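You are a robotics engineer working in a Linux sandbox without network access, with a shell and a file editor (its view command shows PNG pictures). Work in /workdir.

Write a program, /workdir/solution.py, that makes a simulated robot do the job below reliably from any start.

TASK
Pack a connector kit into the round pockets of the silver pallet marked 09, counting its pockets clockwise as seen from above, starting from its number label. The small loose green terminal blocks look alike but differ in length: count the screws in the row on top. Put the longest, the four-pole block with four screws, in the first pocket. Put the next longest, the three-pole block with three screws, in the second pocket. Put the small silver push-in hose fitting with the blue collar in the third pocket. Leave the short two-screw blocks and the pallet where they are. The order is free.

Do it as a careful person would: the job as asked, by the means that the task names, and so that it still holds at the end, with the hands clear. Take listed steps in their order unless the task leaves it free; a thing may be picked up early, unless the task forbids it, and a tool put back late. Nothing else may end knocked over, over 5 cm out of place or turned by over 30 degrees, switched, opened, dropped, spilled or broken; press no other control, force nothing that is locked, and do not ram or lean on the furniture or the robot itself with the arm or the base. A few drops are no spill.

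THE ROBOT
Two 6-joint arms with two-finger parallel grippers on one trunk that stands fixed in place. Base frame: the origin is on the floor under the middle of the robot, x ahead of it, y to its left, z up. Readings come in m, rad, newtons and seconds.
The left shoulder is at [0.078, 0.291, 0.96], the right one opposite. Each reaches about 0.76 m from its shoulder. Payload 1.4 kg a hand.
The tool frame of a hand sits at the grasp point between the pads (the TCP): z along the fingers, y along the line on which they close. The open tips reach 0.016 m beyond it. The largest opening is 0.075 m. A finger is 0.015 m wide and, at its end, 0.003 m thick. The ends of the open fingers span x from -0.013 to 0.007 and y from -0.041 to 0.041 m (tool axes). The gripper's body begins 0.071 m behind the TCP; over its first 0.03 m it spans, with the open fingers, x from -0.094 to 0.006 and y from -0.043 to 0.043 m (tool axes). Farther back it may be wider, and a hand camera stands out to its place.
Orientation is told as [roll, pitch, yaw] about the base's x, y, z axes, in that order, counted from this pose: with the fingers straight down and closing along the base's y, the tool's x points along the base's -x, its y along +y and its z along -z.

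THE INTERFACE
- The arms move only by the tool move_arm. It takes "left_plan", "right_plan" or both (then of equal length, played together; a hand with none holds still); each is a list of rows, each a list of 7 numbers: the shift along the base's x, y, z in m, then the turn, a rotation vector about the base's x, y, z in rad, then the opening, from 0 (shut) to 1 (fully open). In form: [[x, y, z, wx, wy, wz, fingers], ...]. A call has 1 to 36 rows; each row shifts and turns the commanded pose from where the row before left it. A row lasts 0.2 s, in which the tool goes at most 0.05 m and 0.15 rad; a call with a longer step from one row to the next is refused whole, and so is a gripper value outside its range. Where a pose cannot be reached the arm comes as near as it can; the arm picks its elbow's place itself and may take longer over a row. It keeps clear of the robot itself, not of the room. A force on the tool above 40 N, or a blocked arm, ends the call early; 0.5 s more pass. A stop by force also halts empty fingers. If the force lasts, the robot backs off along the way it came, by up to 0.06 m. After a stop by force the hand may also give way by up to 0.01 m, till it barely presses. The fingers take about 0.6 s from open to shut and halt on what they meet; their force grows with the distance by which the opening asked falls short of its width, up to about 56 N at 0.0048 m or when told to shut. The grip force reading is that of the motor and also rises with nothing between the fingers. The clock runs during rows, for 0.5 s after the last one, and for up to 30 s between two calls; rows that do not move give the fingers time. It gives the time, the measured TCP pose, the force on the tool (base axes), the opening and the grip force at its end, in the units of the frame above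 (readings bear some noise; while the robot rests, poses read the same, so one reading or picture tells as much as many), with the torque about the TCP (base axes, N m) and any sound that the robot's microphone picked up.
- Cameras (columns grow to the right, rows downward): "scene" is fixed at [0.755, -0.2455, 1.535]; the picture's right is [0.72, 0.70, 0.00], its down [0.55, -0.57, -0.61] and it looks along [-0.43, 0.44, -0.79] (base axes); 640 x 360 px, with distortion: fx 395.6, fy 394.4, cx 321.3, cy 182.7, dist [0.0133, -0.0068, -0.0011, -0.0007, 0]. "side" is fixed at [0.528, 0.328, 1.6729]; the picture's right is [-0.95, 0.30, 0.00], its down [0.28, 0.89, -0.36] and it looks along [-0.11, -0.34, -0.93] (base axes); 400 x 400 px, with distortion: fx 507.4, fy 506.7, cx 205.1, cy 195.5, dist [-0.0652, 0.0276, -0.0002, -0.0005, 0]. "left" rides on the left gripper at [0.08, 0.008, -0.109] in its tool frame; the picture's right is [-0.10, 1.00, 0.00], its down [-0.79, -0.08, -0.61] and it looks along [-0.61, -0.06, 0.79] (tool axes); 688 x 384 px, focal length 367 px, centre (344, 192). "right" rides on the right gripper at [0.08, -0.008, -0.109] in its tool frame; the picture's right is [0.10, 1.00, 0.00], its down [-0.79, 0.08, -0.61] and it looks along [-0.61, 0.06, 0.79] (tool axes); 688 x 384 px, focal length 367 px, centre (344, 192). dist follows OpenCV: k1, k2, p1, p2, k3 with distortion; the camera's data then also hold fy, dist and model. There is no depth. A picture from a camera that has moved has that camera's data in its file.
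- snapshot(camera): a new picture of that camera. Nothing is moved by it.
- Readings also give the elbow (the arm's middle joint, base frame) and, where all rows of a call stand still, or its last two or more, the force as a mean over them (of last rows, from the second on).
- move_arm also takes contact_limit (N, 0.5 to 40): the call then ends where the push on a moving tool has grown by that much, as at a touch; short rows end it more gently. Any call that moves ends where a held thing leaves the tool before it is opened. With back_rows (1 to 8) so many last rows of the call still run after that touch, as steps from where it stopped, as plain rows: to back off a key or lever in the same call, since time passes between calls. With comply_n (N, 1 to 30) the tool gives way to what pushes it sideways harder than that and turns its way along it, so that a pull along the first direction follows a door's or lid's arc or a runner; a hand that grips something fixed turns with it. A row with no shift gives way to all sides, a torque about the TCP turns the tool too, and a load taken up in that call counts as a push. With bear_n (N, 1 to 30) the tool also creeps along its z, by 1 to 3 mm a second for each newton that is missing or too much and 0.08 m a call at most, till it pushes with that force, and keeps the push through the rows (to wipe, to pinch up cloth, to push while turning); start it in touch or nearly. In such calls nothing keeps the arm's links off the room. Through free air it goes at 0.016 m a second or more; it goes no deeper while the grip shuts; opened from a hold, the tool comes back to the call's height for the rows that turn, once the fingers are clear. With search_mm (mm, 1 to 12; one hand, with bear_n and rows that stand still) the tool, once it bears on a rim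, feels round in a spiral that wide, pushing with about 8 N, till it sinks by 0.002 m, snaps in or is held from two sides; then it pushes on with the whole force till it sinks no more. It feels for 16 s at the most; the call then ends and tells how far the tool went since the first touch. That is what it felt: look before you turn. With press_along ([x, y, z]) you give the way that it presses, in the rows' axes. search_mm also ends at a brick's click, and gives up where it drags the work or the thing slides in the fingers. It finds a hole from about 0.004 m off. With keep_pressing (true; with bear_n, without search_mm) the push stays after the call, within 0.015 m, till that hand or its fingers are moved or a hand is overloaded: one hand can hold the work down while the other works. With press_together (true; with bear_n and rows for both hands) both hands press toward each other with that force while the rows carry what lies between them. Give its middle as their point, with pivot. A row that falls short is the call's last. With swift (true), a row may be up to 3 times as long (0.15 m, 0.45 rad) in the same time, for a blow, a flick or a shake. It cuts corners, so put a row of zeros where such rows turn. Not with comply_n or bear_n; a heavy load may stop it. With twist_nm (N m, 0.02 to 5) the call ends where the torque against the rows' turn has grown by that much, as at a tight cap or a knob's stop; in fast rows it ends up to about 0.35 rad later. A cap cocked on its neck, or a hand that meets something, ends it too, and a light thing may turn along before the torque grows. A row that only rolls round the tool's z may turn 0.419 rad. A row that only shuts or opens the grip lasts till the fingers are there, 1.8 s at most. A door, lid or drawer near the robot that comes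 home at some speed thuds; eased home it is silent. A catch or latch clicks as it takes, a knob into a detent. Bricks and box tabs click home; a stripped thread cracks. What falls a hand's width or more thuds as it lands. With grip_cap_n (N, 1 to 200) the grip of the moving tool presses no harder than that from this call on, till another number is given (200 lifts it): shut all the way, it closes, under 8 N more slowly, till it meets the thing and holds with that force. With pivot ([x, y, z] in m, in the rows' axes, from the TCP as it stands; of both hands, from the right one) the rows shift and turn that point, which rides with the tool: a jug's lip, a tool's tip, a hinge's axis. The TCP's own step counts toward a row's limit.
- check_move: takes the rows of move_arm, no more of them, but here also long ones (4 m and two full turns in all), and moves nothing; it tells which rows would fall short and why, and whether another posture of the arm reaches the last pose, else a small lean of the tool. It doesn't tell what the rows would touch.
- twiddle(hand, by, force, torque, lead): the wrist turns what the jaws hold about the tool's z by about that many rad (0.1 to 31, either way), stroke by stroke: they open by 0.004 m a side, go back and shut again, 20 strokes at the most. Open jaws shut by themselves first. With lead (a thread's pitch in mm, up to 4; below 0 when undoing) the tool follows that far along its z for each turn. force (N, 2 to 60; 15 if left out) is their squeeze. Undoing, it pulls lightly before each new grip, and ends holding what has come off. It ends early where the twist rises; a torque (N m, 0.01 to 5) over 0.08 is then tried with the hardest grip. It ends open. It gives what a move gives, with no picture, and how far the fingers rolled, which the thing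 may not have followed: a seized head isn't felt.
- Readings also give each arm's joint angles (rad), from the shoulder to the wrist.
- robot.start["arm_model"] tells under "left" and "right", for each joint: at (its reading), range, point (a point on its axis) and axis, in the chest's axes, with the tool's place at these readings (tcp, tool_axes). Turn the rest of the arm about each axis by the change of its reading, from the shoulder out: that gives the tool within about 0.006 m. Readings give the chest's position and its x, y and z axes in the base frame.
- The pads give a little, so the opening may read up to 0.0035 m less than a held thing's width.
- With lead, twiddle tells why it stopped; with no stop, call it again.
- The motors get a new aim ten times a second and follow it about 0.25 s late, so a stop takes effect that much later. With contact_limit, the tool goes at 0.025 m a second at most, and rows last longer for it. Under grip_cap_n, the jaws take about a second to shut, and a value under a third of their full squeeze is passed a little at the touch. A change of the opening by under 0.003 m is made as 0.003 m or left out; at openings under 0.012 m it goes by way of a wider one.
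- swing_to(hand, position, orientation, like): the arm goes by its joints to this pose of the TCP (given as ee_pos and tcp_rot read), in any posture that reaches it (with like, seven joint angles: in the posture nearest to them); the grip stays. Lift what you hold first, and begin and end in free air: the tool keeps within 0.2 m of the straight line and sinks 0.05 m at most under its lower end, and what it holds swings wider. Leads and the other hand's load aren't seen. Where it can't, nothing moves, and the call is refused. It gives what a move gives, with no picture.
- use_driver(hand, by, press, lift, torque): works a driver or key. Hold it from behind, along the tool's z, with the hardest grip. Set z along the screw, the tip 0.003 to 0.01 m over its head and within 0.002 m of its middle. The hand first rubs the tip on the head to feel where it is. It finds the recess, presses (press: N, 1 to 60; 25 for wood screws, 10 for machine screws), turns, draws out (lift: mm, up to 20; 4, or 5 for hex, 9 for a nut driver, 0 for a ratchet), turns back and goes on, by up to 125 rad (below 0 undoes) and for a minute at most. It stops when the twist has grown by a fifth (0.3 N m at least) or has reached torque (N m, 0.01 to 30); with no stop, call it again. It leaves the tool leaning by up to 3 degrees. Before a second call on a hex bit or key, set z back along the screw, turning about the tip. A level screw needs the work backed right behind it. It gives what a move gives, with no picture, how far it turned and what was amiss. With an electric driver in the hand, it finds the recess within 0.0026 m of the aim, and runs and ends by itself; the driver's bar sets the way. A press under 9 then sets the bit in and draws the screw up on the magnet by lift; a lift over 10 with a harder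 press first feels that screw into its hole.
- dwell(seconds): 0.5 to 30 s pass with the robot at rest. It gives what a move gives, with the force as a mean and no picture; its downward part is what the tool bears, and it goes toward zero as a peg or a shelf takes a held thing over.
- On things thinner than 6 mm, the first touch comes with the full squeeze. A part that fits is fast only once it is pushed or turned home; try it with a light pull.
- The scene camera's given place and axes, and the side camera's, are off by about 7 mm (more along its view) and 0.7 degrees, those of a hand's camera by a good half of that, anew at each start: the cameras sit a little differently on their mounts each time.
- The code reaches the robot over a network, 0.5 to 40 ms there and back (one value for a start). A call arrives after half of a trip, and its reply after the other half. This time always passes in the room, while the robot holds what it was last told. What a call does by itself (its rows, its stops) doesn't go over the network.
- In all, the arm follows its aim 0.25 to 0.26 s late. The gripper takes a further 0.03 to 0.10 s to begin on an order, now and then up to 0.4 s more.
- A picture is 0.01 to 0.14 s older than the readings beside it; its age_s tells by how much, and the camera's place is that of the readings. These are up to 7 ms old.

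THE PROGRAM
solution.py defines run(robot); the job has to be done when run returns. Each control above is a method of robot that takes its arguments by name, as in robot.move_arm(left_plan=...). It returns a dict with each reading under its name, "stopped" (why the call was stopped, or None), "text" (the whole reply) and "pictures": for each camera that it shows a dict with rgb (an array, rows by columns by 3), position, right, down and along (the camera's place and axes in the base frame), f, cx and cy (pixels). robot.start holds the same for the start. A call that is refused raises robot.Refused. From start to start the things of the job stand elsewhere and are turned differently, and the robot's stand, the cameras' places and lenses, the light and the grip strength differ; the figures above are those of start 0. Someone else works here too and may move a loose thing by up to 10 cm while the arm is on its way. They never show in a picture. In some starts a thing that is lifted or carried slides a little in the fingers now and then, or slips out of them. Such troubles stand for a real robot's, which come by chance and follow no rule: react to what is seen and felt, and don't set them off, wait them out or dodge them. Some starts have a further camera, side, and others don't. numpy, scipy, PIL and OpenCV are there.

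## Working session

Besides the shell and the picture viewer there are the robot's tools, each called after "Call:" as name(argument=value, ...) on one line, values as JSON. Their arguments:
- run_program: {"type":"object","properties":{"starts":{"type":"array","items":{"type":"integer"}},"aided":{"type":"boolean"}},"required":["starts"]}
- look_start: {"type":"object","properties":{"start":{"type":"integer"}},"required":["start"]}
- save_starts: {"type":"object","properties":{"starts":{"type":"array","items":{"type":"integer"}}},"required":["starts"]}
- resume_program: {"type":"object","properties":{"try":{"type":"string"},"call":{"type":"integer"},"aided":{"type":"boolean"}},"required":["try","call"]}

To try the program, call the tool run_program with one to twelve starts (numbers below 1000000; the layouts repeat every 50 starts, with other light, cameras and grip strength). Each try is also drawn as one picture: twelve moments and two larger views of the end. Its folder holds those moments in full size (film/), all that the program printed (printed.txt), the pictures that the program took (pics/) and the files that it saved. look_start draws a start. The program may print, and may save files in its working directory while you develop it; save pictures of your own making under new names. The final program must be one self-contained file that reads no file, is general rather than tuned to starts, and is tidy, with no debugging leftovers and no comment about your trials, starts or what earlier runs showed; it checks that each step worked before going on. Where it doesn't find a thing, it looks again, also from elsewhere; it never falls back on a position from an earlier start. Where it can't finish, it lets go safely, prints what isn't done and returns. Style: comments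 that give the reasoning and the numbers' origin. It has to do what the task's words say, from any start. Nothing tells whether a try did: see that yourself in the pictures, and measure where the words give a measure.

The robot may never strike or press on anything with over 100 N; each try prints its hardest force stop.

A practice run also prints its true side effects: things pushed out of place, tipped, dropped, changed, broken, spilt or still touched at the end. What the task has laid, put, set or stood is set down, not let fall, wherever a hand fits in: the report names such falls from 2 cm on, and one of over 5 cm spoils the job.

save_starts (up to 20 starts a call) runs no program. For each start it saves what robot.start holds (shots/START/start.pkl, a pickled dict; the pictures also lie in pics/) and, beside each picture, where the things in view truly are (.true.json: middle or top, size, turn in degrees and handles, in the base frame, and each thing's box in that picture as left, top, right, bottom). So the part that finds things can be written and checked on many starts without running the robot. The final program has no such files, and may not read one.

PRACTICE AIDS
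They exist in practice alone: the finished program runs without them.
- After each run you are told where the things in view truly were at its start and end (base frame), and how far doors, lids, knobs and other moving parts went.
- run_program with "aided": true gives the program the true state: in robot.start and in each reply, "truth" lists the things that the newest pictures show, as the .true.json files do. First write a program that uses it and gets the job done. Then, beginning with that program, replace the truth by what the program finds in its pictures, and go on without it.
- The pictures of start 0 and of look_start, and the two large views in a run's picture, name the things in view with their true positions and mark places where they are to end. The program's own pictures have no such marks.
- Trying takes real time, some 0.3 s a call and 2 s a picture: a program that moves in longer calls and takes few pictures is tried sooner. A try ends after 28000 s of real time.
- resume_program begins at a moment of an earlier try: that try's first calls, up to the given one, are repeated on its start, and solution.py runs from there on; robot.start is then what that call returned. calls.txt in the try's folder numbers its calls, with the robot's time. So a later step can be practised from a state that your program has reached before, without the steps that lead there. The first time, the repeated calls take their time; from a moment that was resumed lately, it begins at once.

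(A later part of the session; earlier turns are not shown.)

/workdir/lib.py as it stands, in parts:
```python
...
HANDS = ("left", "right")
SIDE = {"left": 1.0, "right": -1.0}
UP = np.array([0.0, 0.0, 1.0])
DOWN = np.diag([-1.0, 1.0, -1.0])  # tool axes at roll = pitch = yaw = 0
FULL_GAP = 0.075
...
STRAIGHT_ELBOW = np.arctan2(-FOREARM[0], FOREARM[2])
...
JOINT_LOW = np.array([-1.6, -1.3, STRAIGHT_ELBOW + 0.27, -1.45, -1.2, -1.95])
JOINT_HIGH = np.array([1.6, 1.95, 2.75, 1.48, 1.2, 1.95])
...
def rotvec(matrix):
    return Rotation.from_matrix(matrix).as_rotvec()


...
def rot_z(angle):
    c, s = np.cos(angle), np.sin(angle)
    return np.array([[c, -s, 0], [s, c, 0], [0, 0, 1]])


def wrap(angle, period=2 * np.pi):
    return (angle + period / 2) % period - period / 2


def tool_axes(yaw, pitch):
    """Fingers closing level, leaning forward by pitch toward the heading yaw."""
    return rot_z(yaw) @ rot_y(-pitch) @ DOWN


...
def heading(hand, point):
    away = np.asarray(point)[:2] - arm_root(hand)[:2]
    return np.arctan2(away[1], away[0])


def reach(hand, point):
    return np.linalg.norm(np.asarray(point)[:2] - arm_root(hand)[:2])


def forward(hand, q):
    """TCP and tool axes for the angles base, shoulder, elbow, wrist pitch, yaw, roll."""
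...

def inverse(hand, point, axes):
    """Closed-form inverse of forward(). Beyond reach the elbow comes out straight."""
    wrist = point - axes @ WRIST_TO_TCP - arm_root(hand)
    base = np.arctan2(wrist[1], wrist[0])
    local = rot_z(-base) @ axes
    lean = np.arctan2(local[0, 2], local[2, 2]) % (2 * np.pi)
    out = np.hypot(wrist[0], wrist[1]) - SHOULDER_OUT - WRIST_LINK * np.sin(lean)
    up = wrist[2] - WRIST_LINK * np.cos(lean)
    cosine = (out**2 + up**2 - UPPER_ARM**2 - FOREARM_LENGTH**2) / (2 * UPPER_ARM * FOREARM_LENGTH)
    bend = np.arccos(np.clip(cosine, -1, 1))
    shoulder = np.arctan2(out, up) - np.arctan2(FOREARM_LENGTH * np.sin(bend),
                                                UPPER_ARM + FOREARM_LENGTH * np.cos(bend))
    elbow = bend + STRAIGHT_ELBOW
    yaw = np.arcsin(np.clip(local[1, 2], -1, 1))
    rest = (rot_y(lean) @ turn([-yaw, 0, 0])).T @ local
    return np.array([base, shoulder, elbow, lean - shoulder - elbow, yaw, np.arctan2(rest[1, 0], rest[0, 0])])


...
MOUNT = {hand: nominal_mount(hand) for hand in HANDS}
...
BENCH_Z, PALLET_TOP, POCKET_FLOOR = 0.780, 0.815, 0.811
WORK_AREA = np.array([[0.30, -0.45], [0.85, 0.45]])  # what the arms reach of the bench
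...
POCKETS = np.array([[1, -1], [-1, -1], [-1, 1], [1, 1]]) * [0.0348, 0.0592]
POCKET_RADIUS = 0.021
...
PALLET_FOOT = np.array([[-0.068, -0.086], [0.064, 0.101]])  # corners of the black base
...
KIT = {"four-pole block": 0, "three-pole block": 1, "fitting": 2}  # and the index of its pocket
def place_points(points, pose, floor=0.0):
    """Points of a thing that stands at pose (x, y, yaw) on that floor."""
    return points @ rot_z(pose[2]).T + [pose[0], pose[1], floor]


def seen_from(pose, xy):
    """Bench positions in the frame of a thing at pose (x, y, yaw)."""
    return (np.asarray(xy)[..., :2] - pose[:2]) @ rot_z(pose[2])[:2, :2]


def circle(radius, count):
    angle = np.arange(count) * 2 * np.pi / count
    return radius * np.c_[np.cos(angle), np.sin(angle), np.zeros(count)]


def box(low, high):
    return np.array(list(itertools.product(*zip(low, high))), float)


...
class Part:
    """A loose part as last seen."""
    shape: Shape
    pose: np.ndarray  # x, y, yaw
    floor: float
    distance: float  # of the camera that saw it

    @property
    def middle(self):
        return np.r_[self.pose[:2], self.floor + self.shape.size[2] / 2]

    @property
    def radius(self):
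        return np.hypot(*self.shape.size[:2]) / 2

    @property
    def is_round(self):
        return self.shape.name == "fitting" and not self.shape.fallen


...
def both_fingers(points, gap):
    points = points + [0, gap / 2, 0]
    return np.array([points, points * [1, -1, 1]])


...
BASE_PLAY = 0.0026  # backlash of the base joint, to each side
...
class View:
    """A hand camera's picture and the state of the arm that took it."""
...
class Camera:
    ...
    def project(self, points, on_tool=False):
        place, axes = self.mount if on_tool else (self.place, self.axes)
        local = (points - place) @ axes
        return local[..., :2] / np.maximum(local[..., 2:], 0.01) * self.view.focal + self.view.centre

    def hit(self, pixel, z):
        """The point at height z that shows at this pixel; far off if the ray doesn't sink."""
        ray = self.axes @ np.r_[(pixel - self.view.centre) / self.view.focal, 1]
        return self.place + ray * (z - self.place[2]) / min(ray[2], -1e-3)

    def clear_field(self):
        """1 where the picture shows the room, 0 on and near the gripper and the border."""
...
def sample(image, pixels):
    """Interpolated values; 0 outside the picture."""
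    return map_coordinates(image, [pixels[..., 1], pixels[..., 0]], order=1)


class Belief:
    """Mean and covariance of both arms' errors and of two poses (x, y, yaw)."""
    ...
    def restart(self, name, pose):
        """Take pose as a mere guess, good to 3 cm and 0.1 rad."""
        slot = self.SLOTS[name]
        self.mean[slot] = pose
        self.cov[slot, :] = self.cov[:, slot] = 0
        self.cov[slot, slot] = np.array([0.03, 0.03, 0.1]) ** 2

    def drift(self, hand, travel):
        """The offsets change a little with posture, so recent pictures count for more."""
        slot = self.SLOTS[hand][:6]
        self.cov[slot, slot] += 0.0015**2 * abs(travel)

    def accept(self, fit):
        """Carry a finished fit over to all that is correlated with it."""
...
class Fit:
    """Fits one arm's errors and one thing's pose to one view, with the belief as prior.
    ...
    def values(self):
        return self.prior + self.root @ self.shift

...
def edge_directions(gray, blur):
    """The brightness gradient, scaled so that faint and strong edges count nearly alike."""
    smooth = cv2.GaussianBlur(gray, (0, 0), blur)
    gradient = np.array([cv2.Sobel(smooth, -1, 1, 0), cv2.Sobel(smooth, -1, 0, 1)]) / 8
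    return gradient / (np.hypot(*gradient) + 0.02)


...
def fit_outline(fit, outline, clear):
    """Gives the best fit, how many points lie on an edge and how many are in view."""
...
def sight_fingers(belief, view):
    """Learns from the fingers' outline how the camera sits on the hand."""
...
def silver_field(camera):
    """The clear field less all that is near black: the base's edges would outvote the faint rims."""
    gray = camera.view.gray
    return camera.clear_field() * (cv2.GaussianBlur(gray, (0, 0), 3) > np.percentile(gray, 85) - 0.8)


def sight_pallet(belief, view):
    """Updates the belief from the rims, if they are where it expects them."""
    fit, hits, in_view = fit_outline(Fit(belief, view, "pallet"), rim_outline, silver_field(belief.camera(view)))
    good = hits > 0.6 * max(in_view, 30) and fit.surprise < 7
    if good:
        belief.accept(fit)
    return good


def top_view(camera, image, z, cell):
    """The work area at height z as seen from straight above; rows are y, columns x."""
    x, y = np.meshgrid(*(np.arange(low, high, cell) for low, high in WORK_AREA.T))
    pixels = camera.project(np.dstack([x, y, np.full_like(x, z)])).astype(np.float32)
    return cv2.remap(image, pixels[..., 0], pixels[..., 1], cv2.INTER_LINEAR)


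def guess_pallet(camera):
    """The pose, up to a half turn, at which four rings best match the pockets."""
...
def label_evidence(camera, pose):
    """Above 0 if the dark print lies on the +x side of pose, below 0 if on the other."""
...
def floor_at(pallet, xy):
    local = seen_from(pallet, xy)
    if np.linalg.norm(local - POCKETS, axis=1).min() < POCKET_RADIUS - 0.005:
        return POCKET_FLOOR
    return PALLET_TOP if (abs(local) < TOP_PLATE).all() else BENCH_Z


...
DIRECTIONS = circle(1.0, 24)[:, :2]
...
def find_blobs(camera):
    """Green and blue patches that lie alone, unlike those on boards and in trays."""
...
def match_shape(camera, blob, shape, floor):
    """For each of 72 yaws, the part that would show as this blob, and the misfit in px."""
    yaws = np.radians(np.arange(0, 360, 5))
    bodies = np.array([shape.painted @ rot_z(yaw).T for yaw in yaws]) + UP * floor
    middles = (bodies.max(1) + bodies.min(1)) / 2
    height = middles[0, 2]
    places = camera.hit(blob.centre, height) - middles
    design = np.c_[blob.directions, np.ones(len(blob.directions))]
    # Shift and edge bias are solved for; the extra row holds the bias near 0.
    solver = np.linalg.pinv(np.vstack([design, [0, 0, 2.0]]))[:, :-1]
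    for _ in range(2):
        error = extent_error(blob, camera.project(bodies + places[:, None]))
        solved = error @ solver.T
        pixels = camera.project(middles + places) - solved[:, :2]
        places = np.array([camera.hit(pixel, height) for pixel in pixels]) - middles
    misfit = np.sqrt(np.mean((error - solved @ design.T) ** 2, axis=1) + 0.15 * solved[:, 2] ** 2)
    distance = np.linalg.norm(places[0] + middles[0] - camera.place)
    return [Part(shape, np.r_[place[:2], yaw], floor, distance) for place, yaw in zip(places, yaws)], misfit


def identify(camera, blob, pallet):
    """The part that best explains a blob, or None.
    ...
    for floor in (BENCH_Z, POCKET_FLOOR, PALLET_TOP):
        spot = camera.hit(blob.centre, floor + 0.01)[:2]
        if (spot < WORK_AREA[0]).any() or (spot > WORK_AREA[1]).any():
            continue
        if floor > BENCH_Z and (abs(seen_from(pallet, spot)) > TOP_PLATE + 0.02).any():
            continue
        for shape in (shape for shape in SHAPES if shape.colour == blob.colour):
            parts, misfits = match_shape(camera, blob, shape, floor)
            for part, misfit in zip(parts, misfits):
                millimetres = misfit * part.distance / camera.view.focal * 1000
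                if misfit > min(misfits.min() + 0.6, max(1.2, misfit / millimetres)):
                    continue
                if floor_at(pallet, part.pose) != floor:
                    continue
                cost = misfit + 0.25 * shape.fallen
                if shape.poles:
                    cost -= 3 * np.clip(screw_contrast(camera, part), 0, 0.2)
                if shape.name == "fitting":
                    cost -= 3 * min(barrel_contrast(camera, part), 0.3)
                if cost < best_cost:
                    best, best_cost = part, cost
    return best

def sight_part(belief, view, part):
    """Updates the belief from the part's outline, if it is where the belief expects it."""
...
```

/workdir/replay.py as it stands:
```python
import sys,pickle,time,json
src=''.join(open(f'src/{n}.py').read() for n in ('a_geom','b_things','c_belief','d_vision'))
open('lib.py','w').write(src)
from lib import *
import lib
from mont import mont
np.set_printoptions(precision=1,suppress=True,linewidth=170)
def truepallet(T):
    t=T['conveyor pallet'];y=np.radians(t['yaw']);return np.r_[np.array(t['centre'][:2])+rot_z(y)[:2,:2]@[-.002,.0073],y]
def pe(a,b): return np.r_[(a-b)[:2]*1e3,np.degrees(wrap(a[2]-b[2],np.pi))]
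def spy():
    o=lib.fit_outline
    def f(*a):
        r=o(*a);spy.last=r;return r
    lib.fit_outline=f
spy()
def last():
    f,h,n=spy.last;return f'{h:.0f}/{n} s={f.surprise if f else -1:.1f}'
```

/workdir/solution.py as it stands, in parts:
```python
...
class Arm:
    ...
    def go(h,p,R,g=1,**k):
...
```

View /workdir/v/a.png

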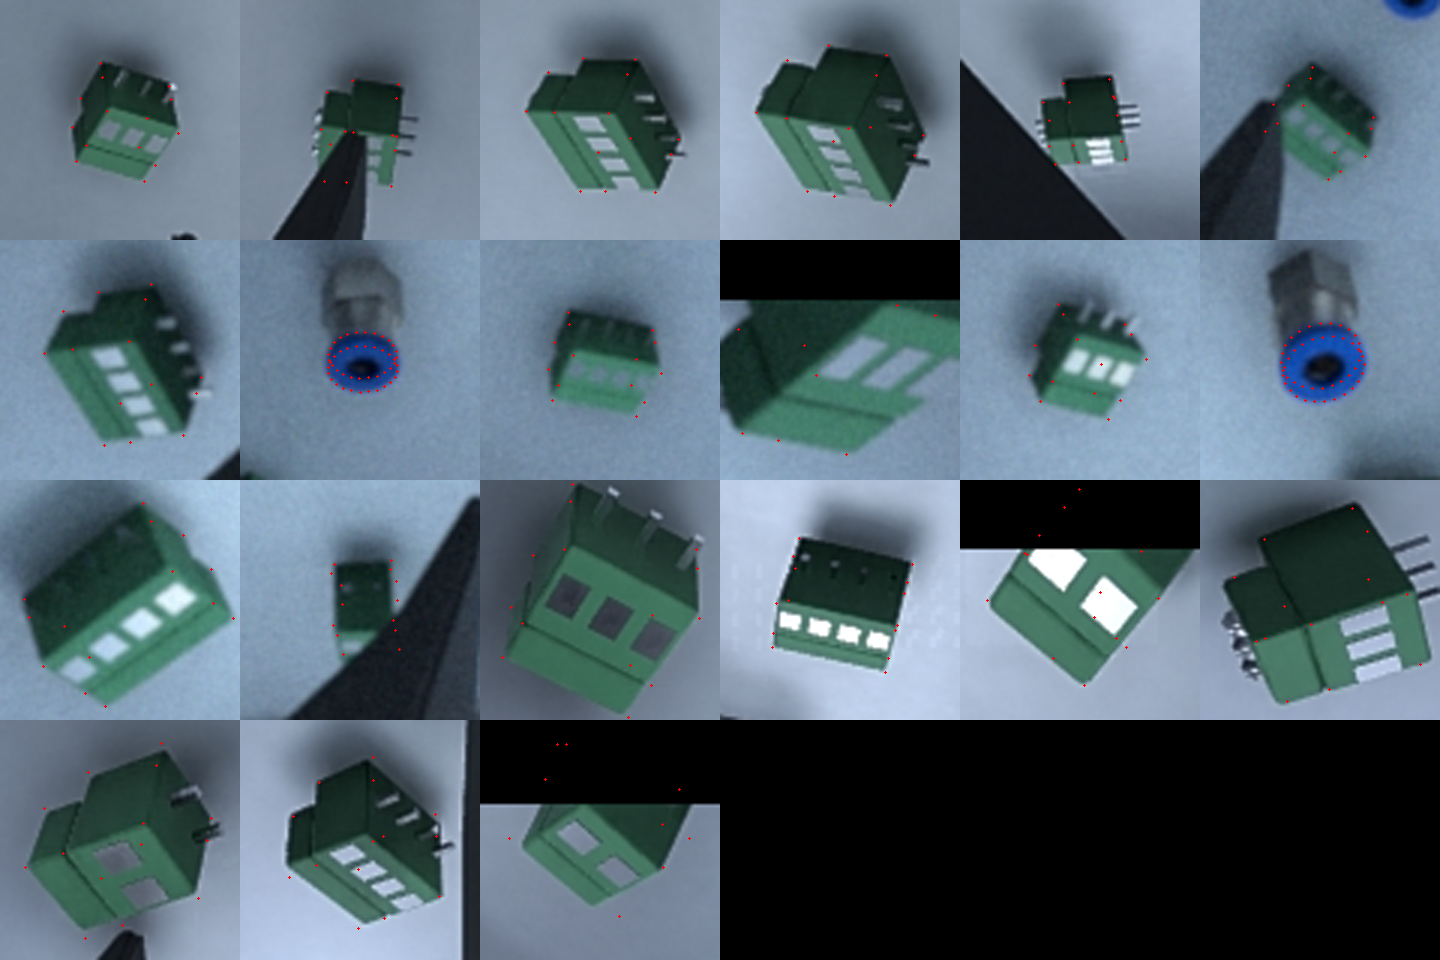

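```bash
cd /workdir && python3 - <<'E'
s=open('src/a_geom.py').read()
s=s.replace('''def inverse(hand, point, axes):
    """Closed-form inverse of forward(). Beyond reach the elbow comes out straight."""''','''def inverse(hand, point, axes, least_elbow=STRAIGHT_ELBOW):
    """Closed-form inverse of forward(). Beyond reach, the wrist falls short toward the shoulder."""''')
s=s.replace("    bend = np.arccos(np.clip(cosine, -1, 1))\n","    bend = max(np.arccos(np.clip(cosine, -1, 1)), least_elbow - STRAIGHT_ELBOW)\n")
open('src/a_geom.py','w').write(s)
s=open('src/b_things.py').read()
s=s.replace('''    distance: float  # of the camera that saw it
''','''    distance: float  # of the camera that saw it
    whole: bool  # nothing hid it
''').replace('''    @property
    def is_round(self):''','''    @property
    def is_sure(self):
        """From 0.3 m a pole is 6 px long, enough to count even through a soft lens."""
        return self.whole and self.distance < 0.3

    @property
    def is_round(self):''')
open('src/b_things.py','w').write(s)
s=open('src/d_vision.py').read()
s=s.replace('''    return [Part(shape, np.r_[place[:2], yaw], floor, distance) for place, yaw in zip(places, yaws)], misfit''','''    whole = len(blob.directions) == len(DIRECTIONS)
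    return [Part(shape, np.r_[place[:2], yaw], floor, distance, whole) for place, yaw in zip(places, yaws)], misfit''')
s=s.replace('''            for part, misfit in zip(parts, misfits):
                millimetres = misfit * part.distance / camera.view.focal * 1000
                if misfit > min(misfits.min() + 0.6, max(1.2, misfit / millimetres)):
                    continue
                if floor_at(pallet, part.pose) != floor:
                    continue
''','''            one_mm = 0.001 * camera.view.focal / parts[0].distance
            limit = min(misfits.min() + 0.6, max(1.2, one_mm))
            for part, misfit in zip(parts, misfits):
                if misfit > limit or floor_at(pallet, part.pose) != floor:
                    continue
''')
s=s.replace('''    gray = camera.view.gray
    return camera.clear_field() * (cv2.GaussianBlur(gray, (0, 0), 3) > np.percentile(gray, 85) - 0.8)''','''    gray = camera.view.gray
    bright = cv2.GaussianBlur(gray, (0, 0), 3) > np.percentile(gray, 85) - 0.8
    return camera.clear_field() * bright * (cv2.dilate(np.maximum(*camera.view.colour.values()), None) < 0.5)''')
s=s.replace('''"""The clear field less all that is near black: the base's edges would outvote the faint rims."""''','''"""The clear field less all that is coloured or near black, whose edges would outvote the faint rims."""''')
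open('src/d_vision.py','w').write(s)
E
cat > src/e_arm.py <<'E'


# --------------------------------------------------------------- moving an arm
# A pose is (x, y, z, yaw, pitch) of the true hand; see tool_axes().

# Friction leaves each joint about this far behind its command, which is up to
# 12 mm at the fingers. So the command leads by as much, and the lead is learned.
JOINT_LAG = np.array([0.007, 0.012, 0.017, 0.013, 0.008, 0.006])
ROW_TIME, MAX_ROWS, MAX_SHIFT, MAX_TURN = 0.2, 36, 0.045, 0.135  # a tenth inside the interface's limits
FAST, CARRYING, SLOW = 0.16, 0.10, 0.03  # top speeds in m/s
GRIP_FORCE = 25  # N; ample for parts of a few grams, and the pads barely give


class Setback(Exception):
    """A step didn't work; the job goes on from a fresh look."""


def raised(pose, height):
    return pose + [0, 0, height, 0, 0]


class Arm:
    def __init__(self, robot, belief, hand):
        self.robot, self.belief, self.hand = robot, belief, hand
        self.reading = self.aim = self.joints_in(robot.start)
        self.play = 0.0
        self.gap = robot.start[f"{hand}_finger_gap"]
        self.opening = 1.0
        self.lags = np.array([-JOINT_LAG, JOINT_LAG])  # for turning back and forward
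        self.sighted = False  # whether the camera's mount has been measured

    def joints_in(self, reply):
        axes = Rotation.from_euler("xyz", reply[f"{self.hand}_tcp_rot"]).as_matrix() @ DOWN
        return inverse(self.hand, np.array(reply[f"{self.hand}_ee_pos"]), axes)

    @property
    def q(self):
        return self.reading - [self.play, 0, 0, 0, 0, 0]

    @property
    def offsets(self):
        return self.belief[self.hand][:6]

    @property
    def pose(self):
        point, axes = forward(self.hand, self.q + self.offsets)
        yaw = np.arctan2(-axes[0, 1], axes[1, 1])
        fingers = rot_z(-yaw) @ axes[:, 2]
        return np.r_[point, yaw, np.arctan2(fingers[0], -fingers[2])]

    def joints_for(self, pose):
        q = inverse(self.hand, pose[:3], tool_axes(*pose[3:]), JOINT_LOW[2] + self.offsets[2])
        return np.clip(q - self.offsets, JOINT_LOW, JOINT_HIGH)

    def reaches(self, pose):
        point, axes = forward(self.hand, self.joints_for(pose) + self.offsets)
        return np.linalg.norm(point - pose[:3]) < 1e-4 and np.allclose(axes, tool_axes(*pose[3:]), atol=1e-3)

    def send(self, aims, **options):
        """Commands these joint angles, one row after the other."""
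        frames = [forward(self.hand, q) for q in (self.aim, *aims)]
        rows = []
        for (point, axes), (next_point, next_axes) in zip(frames, frames[1:]):
            step = np.r_[next_point - point, rotvec(next_axes @ axes.T)]
            pieces = 1 + int(max(np.linalg.norm(step[:3]) / MAX_SHIFT, np.linalg.norm(step[3:]) / MAX_TURN))
            rows += [[*(step / pieces).tolist(), self.opening]] * pieces
        for first in range(0, len(rows), MAX_ROWS):
            reply = self.robot.move_arm(**{f"{self.hand}_plan": rows[first:first + MAX_ROWS]}, **options)
            travel = self.joints_in(reply) - self.reading
            self.reading = self.reading + travel
            self.play = np.clip(self.play + travel[0], -BASE_PLAY, BASE_PLAY)
            self.gap = reply[f"{self.hand}_finger_gap"]
            self.belief.drift(self.hand, travel)
            if reply["stopped"] or "out of reach" in reply["text"]:
                self.aim = self.reading  # the robot has dropped the rest of the command
                raise Setback(f"the {self.hand} arm was stopped: {reply['stopped'] or 'out of reach'}")
        self.aim = aims[-1]

    def follow(self, poses, speed):
        """Goes along straight pieces through these poses, easing in and out."""
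        poses = np.array([self.pose, *poses])
        # A radian of turn takes as long as 0.25 m of way.
        marks = np.r_[0, np.cumsum(np.linalg.norm(np.diff(poses, axis=0) * [1, 1, 1, 0.25, 0.25], axis=1))]
        time = np.linspace(0, 1, int(1.5 * marks[-1] / (speed * ROW_TIME)) + 3)[1:]
        way = (3 - 2 * time) * time**2 * marks[-1]
        aims, last, lag = [], self.q, self.aim - self.q
        for pose in np.array([np.interp(way, marks, column) for column in poses.T]).T:
            goal = self.joints_for(pose)
            # The lead swings over within some 3 mrad after a joint turns round.
            lag = np.clip(lag + 10 * (goal - last), *self.lags)
            aims.append(goal + lag)
            last = goal
        before = self.q
        self.send(aims + aims[-1:])
        # A joint that ended sliding shows its true lag; one that is still stuck has at least that much.
        sliding = (lag == self.lags) & (abs(last - before) > 0.003)
        bounds = np.array([-2.0, 0.3])[:, None] * JOINT_LAG, np.array([-0.3, 2.0])[:, None] * JOINT_LAG
        self.lags = np.where(sliding, np.clip(self.aim - self.q, *bounds), self.lags)

    def settle(self, pose, tolerance):
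        """Corrects until the fingers are within tolerance of pose; gives what is left."""
        for _ in range(3):
            if np.linalg.norm(self.pose[:3] - pose[:3]) < tolerance:
                break
            self.follow([pose], SLOW)
        return np.linalg.norm(self.pose[:3] - pose[:3])

    def set_gap(self, gap):
        """Moves only the fingers; the rows give them time, as they may begin 0.5 s late."""
        opening = min(gap / FULL_GAP, 1.0)
        if opening != self.opening:
            self.opening = opening
            self.send([self.aim] * 4, grip_cap_n=GRIP_FORCE)

    def snapshot(self):
        picture = self.robot.snapshot(camera=self.hand)["pictures"][self.hand]
        return View(self.hand, picture, self.play, self.gap)
E
cat > src/f_world.py <<'E'


# --------------------------------------------------- what is known of the bench

MAP_CELL = 0.005
CAMERA_RADIUS = 0.013  # of the hand camera's housing


def hand_points(gap):
    """Points that span the fingers and the gripper's body, in the tool frame, as specified."""
    edges = 1e-3 * np.array([[6.5, 1.5, 15.8], [-5, 1.5, 15.8], [6.5, 6, 0], [-18, 6, 0], [6.5, 12, -20],
                             [-15, 12, -20], [-36, 6, -20], [6.5, 20, -40], [-25, 20, -40], [-55, 6, -40]])
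    body = [[x, y, -0.071] for x in np.linspace(-0.094, 0.006, 5) for y in np.linspace(-0.043, 0.043, 5)]
    return np.vstack([*both_fingers(edges, gap), body])


class World:
    def __init__(self, belief):
        self.belief = belief
        self.parts = []
        self.bare = np.zeros([len(np.arange(*limits, MAP_CELL)) for limits in WORK_AREA.T[::-1]], bool)

    @property
    def pallet(self):
        return self.belief["pallet"]

    def pocket(self, name):
        return place_points(np.r_[POCKETS[KIT[name]], 0], self.pallet, POCKET_FLOOR)

    def is_packed(self, part):
        off_centre = np.linalg.norm(part.pose[:2] - self.pocket(part.shape.name)[:2])
        return part.floor == POCKET_FLOOR and off_centre + part.radius < POCKET_RADIUS + 0.001

    def best(self, name):
        """The likeliest part of that name: a packed one, else one that was seen well."""
        parts = [part for part in self.parts if part.shape.name == name]
        return min(parts, default=None, key=lambda part: (not self.is_packed(part), not part.whole, part.distance))

    def take_in(self, view):
        """Brings the list of parts up to date for all that this view shows; gives those it shows."""
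        camera = self.belief.camera(view)
        clear = camera.clear_field()
        seen = [part for blob in find_blobs(camera) if (part := identify(camera, blob, self.pallet))]
        for old in list(self.parts):
            new = min(seen, default=None, key=lambda part: np.linalg.norm(part.middle - old.middle))
            apart = np.inf if new is None else np.linalg.norm(new.middle - old.middle)
            if apart < 0.01 + 0.03 * max(old.distance, new.distance if new else 0):
                if old.is_sure and not new.is_sure:
                    seen.remove(new)
                else:
                    self.parts.remove(old)
            else:
                in_view = sample(clear, camera.project(old.middle + box([-0.012] * 3, [0.012] * 3))).min() > 0.5
                on_the_way = camera.hit(camera.project(old.middle), PALLET_TOP)
                behind_pallet = old.floor == BENCH_Z and floor_at(self.pallet, on_the_way) > BENCH_Z
                if in_view and not behind_pallet and np.linalg.norm(old.middle - camera.place) < old.distance + 0.15:
                    self.parts.remove(old)
        self.parts += seen
        self.map_bench(camera, [part for part in seen if part.shape.name in KIT and part.floor == BENCH_Z])
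        return seen

    def map_bench(self, camera, parts):
        """Bare bench is what can be reached from round these parts without crossing an edge."""
        smooth = np.hypot(*edge_directions(camera.view.gray, 1.5)) < 0.45
        smooth = cv2.erode(np.uint8(smooth * camera.clear_field()), None)
        labels = cv2.connectedComponents(smooth, connectivity=4)[1]
        for part in parts:
            pixels = camera.project(place_points(circle(0.03, 24), part.pose, BENCH_Z))
            around = map_coordinates(labels, pixels.T[::-1], order=0)
            if np.count_nonzero(around) >= 8:
                region = labels == np.bincount(around[around > 0]).argmax()
                self.bare |= top_view(camera, np.float32(region), BENCH_Z, MAP_CELL) > 0.5

    def free_spots(self, part):
        """Places for setting that part down: 35 mm inside the bare bench, and clear of all else."""
        room = cv2.distanceTransform(np.uint8(self.bare), cv2.DIST_L2, 5) * MAP_CELL
        spots = WORK_AREA[0] + 3 * MAP_CELL * np.argwhere(room[::3, ::3] >= 0.035)[:, ::-1]
        return spots[self.ground(spots, 0.045, part) == BENCH_Z]

    def ground(self, points, margin, without=None):
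        """The height of what lies under each point, with all things widened by margin."""
        local = seen_from(self.pallet, points)
        on_pallet = ((local > PALLET_FOOT[0] - margin) & (local < PALLET_FOOT[1] + margin)).all(1)
        height = np.where(on_pallet, PALLET_TOP, BENCH_Z)
        for part in self.parts:
            if part is not without:
                near = np.linalg.norm(points[:, :2] - part.pose[:2], axis=1) < part.radius + margin
                height[near] = np.maximum(height[near], part.floor + part.shape.size[2])
        return height

    def clearance(self, hand, pose, gap, margin, without=None, load=None):
        """How high the hand, its camera and what it holds are above the things under them."""
        axes = tool_axes(*pose[3:])
        camera = axes @ (MOUNT[hand][0] + self.belief[hand][6:9])
        points = [hand_points(gap) @ axes.T, camera + circle(CAMERA_RADIUS, 6) - UP * CAMERA_RADIUS]
        if load is not None:
            points.append(load @ rot_z(pose[3]).T)
        points = pose[:3] + np.vstack(points)
        return (points[:, 2] - self.ground(points, margin, without)).min()

    def route(self, arm, goal, height, load=None):
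        """The straight way to goal, raised wherever it would pass lower than height over something."""
        start = arm.pose
        poses = np.linspace(start, goal, int(np.linalg.norm((goal - start) * [1, 1, 1, 0.2, 0.2]) / 0.008) + 2)
        needed = np.array([pose[2] + height - self.clearance(arm.hand, pose, arm.gap, 0.015, load=load)
                           for pose in poses])
        # Ramps of 45 degrees lead up to each high stretch and down from it.
        apart = np.linalg.norm(poses[:, None, :2] - poses[None, :, :2], axis=2)
        poses[:, 2] = np.maximum(poses[:, 2], (needed - apart).max(1))
        return [*poses, goal]
E
cat > src/g_plan.py <<'E'


# ------------------------------------------------------------ planning a move
# The hand keeps its pitch from picking to setting down, so the part stays level.
# Far places need a steep lean, which brings the camera down near the bench; a
# part that one arm can't take all the way is passed on over a free spot.

PAD_MIDDLE = np.array([0.0005, 0.0, 0.0095])  # tool frame: middle of the pads' stretch beside a part
TIP = np.array([0.0065, 0.0, 0.0158])  # tool frame: the fingers' lowest corner
TIP_HEIGHT = 0.0045  # over the floor at a grip, so that the fingers stay above a pocket's 4 mm rim
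FINGER_ROOM = 0.009  # beside a part, to each side, while going down
HOVER = 0.028  # over a grip: the tips clear the 20 mm fitting
EASY_PITCH = np.radians(20)  # here the wedge-shaped fingers point straight down


@dataclass
class Grip:
    """How a part sits in a hand."""
    hand: str
    pitch: float
    twist: float  # the hand's yaw less the part's
    width: float
    ahead: float  # of the TCP, the part's middle
    height: float  # of the TCP over the part's underside

    def pose(self, xy, floor, yaw):
        """The hand's pose that has the part at xy on that floor."""
        return np.r_[xy[:2] - self.ahead * np.array([np.cos(yaw), np.sin(yaw)]), floor + self.height, yaw, self.pitch]

    def pose_at(self, part):
        return self.pose(part.pose, part.floor, wrap(part.pose[2] + self.twist))

    def load(self, part):
        """The underside of the held part, from the TCP."""
        return circle(part.radius, 6) + [self.ahead, 0, -self.height]


@dataclass
class Move:
    cost: float
    grip: Grip
    spot: np.ndarray = None  # on the bench; None for the part's pocket


def grips(hand, part):
    """All ways to grip a part, with their costs, the easiest first."""
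    toward = heading(hand, part.pose)
    depth, width = part.shape.size[:2]
    if part.is_round:
        ways = [(toward + swing - part.pose[2], width, 0.0) for swing in np.radians(np.arange(-45, 46, 15))]
    else:
        # A part that is taken askew turns into line, or is held by two edges. Across the pins is the last resort.
        ways = [(quarter * np.pi / 2 + skew,
                 (depth, width)[quarter % 2 - 1] * np.cos(skew) + (width, depth)[quarter % 2 - 1] * abs(np.sin(skew)),
                 3.0 * (quarter % 2) + (skew / np.radians(12)) ** 2)
                for quarter in range(4) for skew in np.radians(np.arange(-20, 21, 5))]
    options = []
    for twist, span, cost in ways:
        swing = abs(wrap(part.pose[2] + twist - toward))
        if swing < np.radians(75):
            for pitch in np.radians(np.arange(8, 58, 2)):
                axes = tool_axes(0, pitch)
                grip = Grip(hand, pitch, twist, span, (axes @ PAD_MIDDLE)[0], TIP_HEIGHT - (axes @ TIP)[2])
                options.append((1 + cost + ((pitch - EASY_PITCH) / np.radians(15)) ** 2 + 0.2 * swing**2, grip))
    return sorted(options, key=lambda option: option[0])


class Planner:
    def __init__(self, world, arms):
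        self.world, self.arms = world, arms

    def fits(self, grip, pose, part, gap):
        """Whether the arm reaches pose from above, with 4 mm in hand, and touches nothing there."""
        arm, away = self.arms[grip.hand], heading(grip.hand, pose)
        beyond = pose + [0.004 * np.cos(away), 0.004 * np.sin(away), 0, 0, 0]
        return (arm.reaches(beyond) and arm.reaches(raised(pose, HOVER))
                and self.world.clearance(grip.hand, pose, gap, 0.005, without=part) > 0)

    def set_down_pose(self, grip, part, spot):
        """The pose that has the part on spot or in its pocket, or None."""
        if spot is None:
            xy, floor = self.world.pocket(part.shape.name), POCKET_FLOOR
            wish = heading(grip.hand, xy)
        else:
            xy, floor = spot, BENCH_Z
            wish = np.mean([heading(hand, xy) for hand in HANDS])  # so that it suits both arms
        for swing in sorted(np.radians(np.arange(-40, 41, 10)), key=abs):
            pose = grip.pose(xy, floor, wish + swing)
            if self.fits(grip, pose, part, grip.width + FINGER_ROOM):
                return pose
        return None

    def single(self, hand, part, spot):
        """The easiest move of that hand, or None."""
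        hopeless = set()
        for cost, grip in grips(hand, part):
            if grip.pitch not in hopeless and self.fits(grip, grip.pose_at(part), part, grip.width + 2 * FINGER_ROOM):
                if self.set_down_pose(grip, part, spot) is not None:
                    return Move(cost, grip, spot)
                hopeless.add(grip.pitch)
        return None

    def relay(self, hand, part):
        """The move to a free spot from which the other hand can finish, with the cost of both."""
        other, = set(HANDS) - {hand}

        def effort(spot):  # within 0.5 m of an arm's root, the reach costs nothing
            strain = sum(max(reach(hand, spot) - 0.5, 0) ** 2 for hand in HANDS)
            return 100 * strain + np.linalg.norm(spot - part.pose[:2])

        for spot in sorted(self.world.free_spots(part), key=effort)[:40:4]:
            first = self.single(hand, part, spot)
            if first is None:
                return None
            before = part.pose, part.floor
            yaw = self.set_down_pose(first.grip, part, spot)[3] - first.grip.twist
            part.pose, part.floor = np.r_[spot, yaw], BENCH_Z
            second = self.single(other, part, None)
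            part.pose, part.floor = before
            if second:
                return Move(first.cost + second.cost, first.grip, spot)
        return None

    def best(self, part, hands):
        moves = [move for hand in hands if (move := self.single(hand, part, None))]
        if all(move.cost > 2 for move in moves):  # a relay is two moves and costs at least 2
            moves += [move for hand in hands if (move := self.relay(hand, part))]
        return min(moves, default=None, key=lambda move: move.cost)
E
cat > src/h_job.py <<'E'


# --------------------------------------------------------------------- the job

SIGHT = np.array([-0.40, 0.0, 0.9165])  # tool frame: from the camera to what shows just beyond the fingertips
# Points to look at in a search, for the left arm; the right one has them mirrored.
SEARCH_POINTS = [(0.56, 0.14), (0.56, -0.02), (0.66, 0.10), (0.46, 0.08), (0.58, 0.30), (0.70, 0.24), (0.44, 0.28)]
MAX_STEPS = 24  # a kit takes at most six moves; the rest is for setbacks


class GiveUp(Exception):
    """The job can't be finished."""


class Job:
    def __init__(self, robot):
        self.belief = Belief()
        self.world = World(self.belief)
        self.arms = {hand: Arm(robot, self.belief, hand) for hand in HANDS}
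        self.planner = Planner(self.world, self.arms)
        self.parked = set()
        self.held = None  # (part, grip) while a hand holds something

    # ---- getting about

    def travel(self, arm, goal, height=0.025):
        if self.held:
            part, grip = self.held
            arm.follow(self.world.route(arm, goal, 0.012, grip.load(part)), CARRYING)
        else:
            arm.follow(self.world.route(arm, goal, height), FAST)

    def park(self, hand):
        """Takes a hand high and to its own side, out of the other arm's way."""
        if hand not in self.parked:
            self.travel(self.arms[hand], np.array([0.30, 0.47 * SIDE[hand], 1.0, 0.6 * SIDE[hand], 0.2]))
            self.parked.add(hand)

    def use(self, hand):
        """Only one arm is out at a time."""
        for other in set(HANDS) - {hand}:
            self.park(other)
        self.parked.discard(hand)
        return self.arms[hand]

    def look(self, hand, point, distance, swing=0.0):
        """A view of point, as steep as the arm's reach allows, and from farther off if need be."""
        arm = self.use(hand)
        yaw = heading(hand, point) + swing
        for away, pitch in itertools.product(distance * 1.1 ** np.arange(12), np.radians(np.arange(6, 43, 3))):
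            pose = np.r_[point - tool_axes(yaw, pitch) @ (MOUNT[hand][0] + away * SIGHT), yaw, pitch]
            if arm.reaches(pose) and self.world.clearance(hand, pose, FULL_GAP, 0.015) > 0.025:
                break
        self.travel(arm, pose)
        if not self.held:
            arm.set_gap(FULL_GAP)
        view = arm.snapshot()
        if not arm.sighted:
            arm.sighted = sight_fingers(self.belief, view)
        return view

    def search_views(self, hands, z, distance):
        for swing, (x, y), hand in itertools.product((0.0, 0.4), SEARCH_POINTS, hands):
            yield self.look(hand, np.array([x, y * SIDE[hand], z]), distance, swing * SIDE[hand])

    # ---- finding things

    def look_at_pallet(self, hand, distance, swing=0.0):
        return self.look(hand, np.r_[self.world.pallet[:2], PALLET_TOP], distance, swing)

    def adopt_pallet(self, view):
        """Takes the pallet from this view, if three rims and the label are plain to see."""
        trial = copy.deepcopy(self.belief)
        trial.restart("pallet", guess_pallet(trial.camera(view)))
        if sight_pallet(trial, view) < 80:
            return False
        evidence = label_evidence(trial.camera(view), trial["pallet"])
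        if abs(evidence) < 0.25:
            return False
        trial.mean[trial.SLOTS["pallet"][2]] += np.pi * (evidence < 0)
        self.belief.mean, self.belief.cov = trial.mean, trial.cov
        return True

    def find_pallet(self, hands):
        for view in self.search_views(hands, PALLET_TOP, 0.40):
            guess = np.r_[guess_pallet(self.belief.camera(view))[:2], PALLET_TOP]
            if any(self.adopt_pallet(self.look(view.hand, guess, 0.30, swing)) for swing in (0.0, 0.3)):
                return
        raise GiveUp("the pallet was not found")

    def check_pallet(self, hand, distance=0.27, swing=0.0):
        """A view in which the pallet is where the belief has it; it is sought anew if it was moved."""
        view = self.look_at_pallet(hand, distance, swing)
        if not sight_pallet(self.belief, view) and not self.adopt_pallet(view):
            self.find_pallet([hand] if self.held else HANDS)
            view = self.look_at_pallet(hand, distance, swing)
            sight_pallet(self.belief, view)
        return view

    def calibrate(self, hand):
        """Views of the pallet from several sides give the arm's errors to about a millimetre."""
        for distance, swing in ((0.34, 0.0), (0.27, 0.45), (0.27, -0.45), (0.22, 0.0)):
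            view = self.look_at_pallet(hand, distance, swing)
            if sight_pallet(self.belief, view):
                self.world.take_in(view)

    def find_part(self, name):
        """Looks over the bench, from one place after the other, until such a part shows."""
        for view in self.search_views(HANDS[::-1], BENCH_Z, 0.33):
            sight_pallet(self.belief, view)
            self.world.take_in(view)
            if self.world.best(name):
                return
        raise GiveUp(f"the {name} was not found")

    def examine(self, hand, part):
        """Confirms a part close up and measures it from two sides; gives it as seen now."""
        name = part.shape.name
        for count, swing in enumerate((0.35 * SIDE[hand], -0.35 * SIDE[hand])):
            view = self.look(hand, part.middle, 0.20, swing)
            sight_pallet(self.belief, view)
            if count and sight_part(self.belief, view, part):
                return part
            seen = [new for new in self.world.take_in(view) if new.shape.name == name and new.whole]
            if count or not seen:
                raise Setback(f"the {name} is not where it was")
            part = min(seen, key=lambda new: np.linalg.norm(new.middle - part.middle))
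            self.belief.restart("part", part.pose)
            sight_part(self.belief, view, part)

    # ---- handling parts

    def pick(self, part, grip):
        """Goes down in stages, each aimed by a fresh picture, and lifts the part."""
        arm, name = self.arms[grip.hand], part.shape.name
        arm.set_gap(grip.width + 2 * FINGER_ROOM)
        self.travel(arm, raised(grip.pose_at(part), HOVER), 0.010)
        for height in (0.012, 0.0, None):
            if not sight_part(self.belief, arm.snapshot(), part):
                raise Setback(f"the {name} is not where it was")
            if height is not None:
                arm.follow([raised(grip.pose_at(part), height)], SLOW)
        if arm.settle(grip.pose_at(part), 0.002) > 0.004:
            raise Setback(f"the hand did not get to the {name}")
        pose = arm.pose
        grip.ahead, grip.height = seen_from(pose[[0, 1, 3]], part.pose)[0], pose[2] - part.floor
        self.world.parts.remove(part)
        self.held = part, grip
        arm.set_gap(0.0)
        self.check_hold()
        arm.follow([raised(arm.pose, 0.014)], SLOW)
        self.check_hold()

    def check_hold(self):
        part, grip = self.held
        # The pads give by up to 3.5 mm, and a part taken askew narrows as it turns into line.
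        if not min(part.shape.size[:2]) - 0.005 < self.arms[grip.hand].gap < grip.width + 0.004:
            raise Setback(f"the {part.shape.name} is not in the fingers")

    def put(self, spot):
        """Carries the held part low to spot or to its pocket, and sets it down there."""
        part, grip = self.held
        arm = self.arms[grip.hand]
        pose = self.planner.set_down_pose(grip, part, spot)
        if pose is None:
            raise Setback(f"no way to set the {part.shape.name} down")
        self.travel(arm, raised(pose, 0.018))
        if spot is None:
            if not sight_pallet(self.belief, arm.snapshot()):
                self.check_pallet(grip.hand)
            pose = self.planner.set_down_pose(grip, part, spot)
            if pose is None:
                raise Setback(f"the pocket of the {part.shape.name} is out of reach")
            self.travel(arm, raised(pose, 0.018))
        self.check_hold()
        arm.follow([raised(pose, 0.008)], SLOW)
        # The arm is soft: 1.5 mm too low only makes sure that the part stands before it is let go.
        arm.follow([raised(pose, -0.0015)], SLOW)
        arm.settle(raised(pose, -0.001), 0.0025)
        self.release()

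    def release(self):
        """Opens a little, notes where the part should now be, and leaves upward."""
        part, grip = self.held
        arm = self.arms[grip.hand]
        self.held = None
        pose = arm.pose
        part.pose = np.r_[place_points(np.array([grip.ahead, 0, 0]), pose[[0, 1, 3]])[:2], pose[3] - grip.twist]
        part.floor, part.whole = floor_at(self.world.pallet, part.pose), False
        self.world.parts.append(part)
        arm.set_gap(grip.width + FINGER_ROOM)
        arm.follow([raised(pose, HOVER)], SLOW)

    def recover(self):
        """After a setback: sets down what is still held, and gets the hand up and clear."""
        if self.held:
            part, grip = self.held
            try:
                self.arms[grip.hand].send([self.arms[grip.hand].aim] * 2)
                self.check_hold()
                if np.linalg.norm(self.arms[grip.hand].pose[:3] - grip.pose_at(part)[:3]) > 0.006:
                    self.travel(self.arms[grip.hand], raised(grip.pose_at(part), 0.014))
                    self.arms[grip.hand].follow([grip.pose_at(part)], SLOW)
            except Setback:
                pass
            self.release()
        for hand in set(HANDS) - self.parked:
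            self.arms[hand].follow([raised(self.arms[hand].pose, HOVER)], SLOW)

    # ---- the whole

    def missing(self):
        """Parts not yet seen in their pockets. Far pockets come first: the camera would hang over the near ones."""
        names = [name for name in KIT if not ((part := self.world.best(name)) and self.world.is_packed(part))]
        return sorted(names, key=lambda name: -min(reach(hand, self.world.pocket(name)) for hand in HANDS))

    def step(self):
        """Takes one part to its pocket, or to where the other hand can take it."""
        for name in self.missing():
            if not self.world.best(name):
                self.find_part(name)
        for name in self.missing():
            part = self.world.best(name)
            move = part and self.planner.best(part, HANDS)
            if move:
                hand = move.grip.hand
                part = self.examine(hand, part)
                move = None if self.world.is_packed(part) else self.planner.best(part, [hand])
                if move:
                    self.pick(part, move.grip)
                    self.put(move.spot)
                    if move.spot is None:
                        self.world.take_in(self.check_pallet(hand))
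                return
        raise GiveUp("no arm has a clear way to what is left")

    def pack(self):
        self.find_pallet(HANDS)
        for hand in HANDS:
            self.calibrate(hand)
        for _ in range(MAX_STEPS):
            try:
                if not self.missing():
                    return
                self.step()
            except Setback as setback:
                print(f"Setback: {setback}.")
                self.recover()
        raise GiveUp("too many setbacks")


def run(robot):
    job = Job(robot)
    try:
        job.pack()
        print("The kit is packed.")
    except (GiveUp, Setback) as reason:
        print(f"Not done, as {reason}: {', '.join(job.missing())}.")
    for hand in HANDS:
        job.park(hand)
E
python3 - <<'E'
s=open('/workdir/src/d_vision.py').read()
s=s.replace('''    """Updates the belief from the rims, if they are where it expects them."""
    fit, hits, in_view = fit_outline(Fit(belief, view, "pallet"), rim_outline, silver_field(belief.camera(view)))
    good = hits > 0.6 * max(in_view, 30) and fit.surprise < 7
    if good:
        belief.accept(fit)
    return good
''','''    """Updates the belief from the rims; gives how many of their points showed, 0 if they aren't as expected."""
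    fit, hits, in_view = fit_outline(Fit(belief, view, "pallet"), rim_outline, silver_field(belief.camera(view)))
    if hits < 0.6 * max(in_view, 30) or fit.surprise > 7:
        return 0
    belief.accept(fit)
    return hits
''')
open('/workdir/src/d_vision.py','w').write(s)
E
cat > src/z_dev.py <<'E'


# ---- DEV
import pickle, time as _time, traceback
np.set_printoptions(precision=1, suppress=True, linewidth=170)
_LOG = []; _TXT = []; _S = {}
def _say(*a): _TXT.append(f"{_S.get('t',0):6.1f} " + ' '.join(str(x) for x in a))
def _wrap(owner, name, after):
    old = owner[name] if isinstance(owner, dict) else getattr(owner, name)
    def new(*a, **k):
        r = old(*a, **k); after(r, *a, **k); return r
    if isinstance(owner, dict): owner[name] = new
    else: setattr(owner, name, new)
def _pp(p): return f"{p.shape.name[:3]}{'F'*p.shape.fallen}{'' if p.whole else '?'}({p.pose[0]*1e3:.0f},{p.pose[1]*1e3:.0f},{np.degrees(wrap(p.pose[2])):.0f}°,{p.floor*1e3-780:.0f},d{p.distance*100:.0f})"
def _fo(r, *a): _S['fo'] = f"{r[1]:.0f}/{r[2]} s={r[0].surprise if r[0] else -1:.1f}"
_wrap(globals(), 'fit_outline', _fo)
_wrap(globals(), 'sight_fingers', lambda r, b, v: _say(' fingers', r, _S['fo'], b[v.hand][6:]*1e3))
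_wrap(globals(), 'sight_pallet', lambda r, b, v: _say(' pallet', bool(r), _S['fo'], b['pallet']*[1e3,1e3,57.3]) if not _S['fo'].startswith('0/0') else None)
_wrap(globals(), 'label_evidence', lambda r, *a: _say(f' label {r:.2f}'))
_wrap(Fit, 'solve', lambda r, f, *a: _S.update(fit=(f, r)))
def _rel(b, v, p):
    pt, ax = forward(v.hand, v.q + b[v.hand][:6]); yaw = np.arctan2(-ax[0,1], ax[1,1])
    return np.r_[seen_from(np.r_[pt[:2], yaw], b['part']), pt[2]-p.floor]*1e3
def _sp(r, b, v, p):
    f, e = _S['fit']; _say(' part', r, f"s={f.surprise:.1f} e={np.median(abs(e)):.2f} n={len(e)} bias={f.values[21]:.1f}", _pp(p), 'rel', _rel(b, v, p))
_wrap(globals(), 'sight_part', _sp)
_wrap(World, 'take_in', lambda r, w, v: _say(' seen', *map(_pp, r), '| kept', *[_pp(p) for p in w.parts if p not in r]))
_wrap(Planner, 'best', lambda m, s, p, hs: _say('PLAN', _pp(p), hs, m and (m.grip.hand, f'cost {m.cost:.1f} pitch {np.degrees(m.grip.pitch):.0f} twist {np.degrees(wrap(m.grip.twist)):.0f}', m.spot if m.spot is None else m.spot*1e3)))
_wrap(Arm, 'follow', lambda r, a, ps, sp: _say(a.hand[0], 'to', ps[-1]*[1e3,1e3,1e3,57.3,57.3], 'err', (a.pose-ps[-1])*[1e3,1e3,1e3,57.3,57.3]))
_wrap(Arm, 'set_gap', lambda r, a, g: _say(a.hand[0], f'gap {g*1e3:.1f} -> {a.gap*1e3:.1f} z {a.pose[2]*1e3:.1f}') if g < .07 else None)
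def _snap(v, a):
    _LOG.append(dict(n=_S['n'], hand=a.hand, play=a.play, gap=a.gap, mean=a.belief.mean.copy(), cov=a.belief.cov.copy(), truth=_S.get('truth')))
    _say(f"SNAP {_S['n']} {a.hand}", *[f"{t['name'][:4]}{np.array(t['centre'])*1e3}" for t in _S.get('truth') or [] if 'centre' in t and t['name'][:4] in ('four','thre','push')])
_wrap(Arm, 'snapshot', _snap)
class _Robot:
    def __init__(s, r): s.r = r; s.start = r.start; s.Refused = r.Refused; _S['n'] = 0
    def __getattr__(s, k):
        def f(**kw):
            _S['n'] += 1; r = getattr(s.r, k)(**kw); _S['t'] = r.get('t', _S.get('t', 0)); _S['truth'] = r.get('truth')
            if r.get('stopped') or 'out of reach' in r['text']: _say('STOP', r['stopped'], [l for l in r['text'].split('\n') if 'reach' in l or 'sound' in l])
            elif 'sound' in r['text']: _say('SOUND', [l for l in r['text'].split('\n') if 'sound' in l])
            return r
        return f
_run = run
def run(robot):
    t0 = _time.process_time()
    try: (globals().get('experiment') or _run)(_Robot(robot))
    except Exception: print(traceback.format_exc()[-900:])
    open('log.txt', 'w').write('\n'.join(_TXT) + '\n'); pickle.dump(_LOG, open('log.pkl', 'wb'))
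    print(f"t={_S.get('t')} calls={_S['n']} pics={len(_LOG)} cpu={_time.process_time()-t0:.0f}")
E
cat > build.sh <<'E'
#!/bin/sh
cd /workdir
cat src/[a-h]_*.py > lib.py
if [ "$1" = final ]; then cp lib.py solution.py; else cat lib.py src/z_dev.py $1 > solution.py; fi
python3 -c "import solution"
E
chmod +x build.sh; ./build.sh; sed -i "2,3d" replay.py; head -3 replay.py; wc -l lib.py
```

```text
import sys,pickle,time,json
from lib import *
import lib
1313 lib.py
```

Call:
run_program(starts=[0], aided=true)

```text
start 0: the program ran to its end; ended at 341 s after 194 calls; force stops 1, the hardest at 40 N; side effects: none; picture: runs/007_start0/film.png
truly, at the start (base frame, m): four-pole terminal block middle [0.586, -0.06, 0.787], turned -90.0 degrees; front right pocket of pallet nine top [0.557, 0.213, 0.811], turned 73.0 degrees; three-pole terminal block middle [0.496, -0.04, 0.787], turned -90.0 degrees; front left pocket of pallet nine top [0.537, 0.145, 0.811], turned 73.0 degrees; push-in fitting middle [0.473, -0.078, 0.79], turned 90.0 degrees; rear left pocket of pallet nine top [0.423, 0.179, 0.811], turned 73.0 degrees; conveyor pallet middle [0.498, 0.196, 0.797], turned 73.0 degrees; two-pole terminal block middle [0.576, -0.13, 0.787], turned -90.0 degrees; capacitor middle [0.692, 0.152, 0.796], turned -87.0 degrees
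truly, at the end (base frame, m): four-pole terminal block middle [0.551, 0.214, 0.818], turned -100.0 degrees; front right pocket of pallet nine top [0.557, 0.213, 0.811], turned 73.0 degrees; three-pole terminal block middle [0.537, 0.145, 0.818], turned -109.0 degrees; front left pocket of pallet nine top [0.537, 0.145, 0.811], turned 73.0 degrees; push-in fitting middle [0.419, 0.18, 0.821], turned 131.0 degrees; rear left pocket of pallet nine top [0.423, 0.179, 0.811], turned 73.0 degrees; conveyor pallet middle [0.497, 0.196, 0.797], turned 73.0 degrees; coil spring middle [0.694, -0.43, 0.792], turned -70.0 degrees
Setback: the four-pole block is not where it was.
Setback: no way to set the four-pole block down.
Setback: no way to set the four-pole block down.
Setback: the left arm was stopped: out of reach.
Setback: the left arm was stopped: stopped in row 3 (left hand): the force on the tool passed its limit at 40 N (the readings are from after the stop); the commanded pose is now the measured one.
Setback: the hand did not get to the fitting.
The kit is packed.
t=341.2 calls=194 pics=55 cpu=11
```

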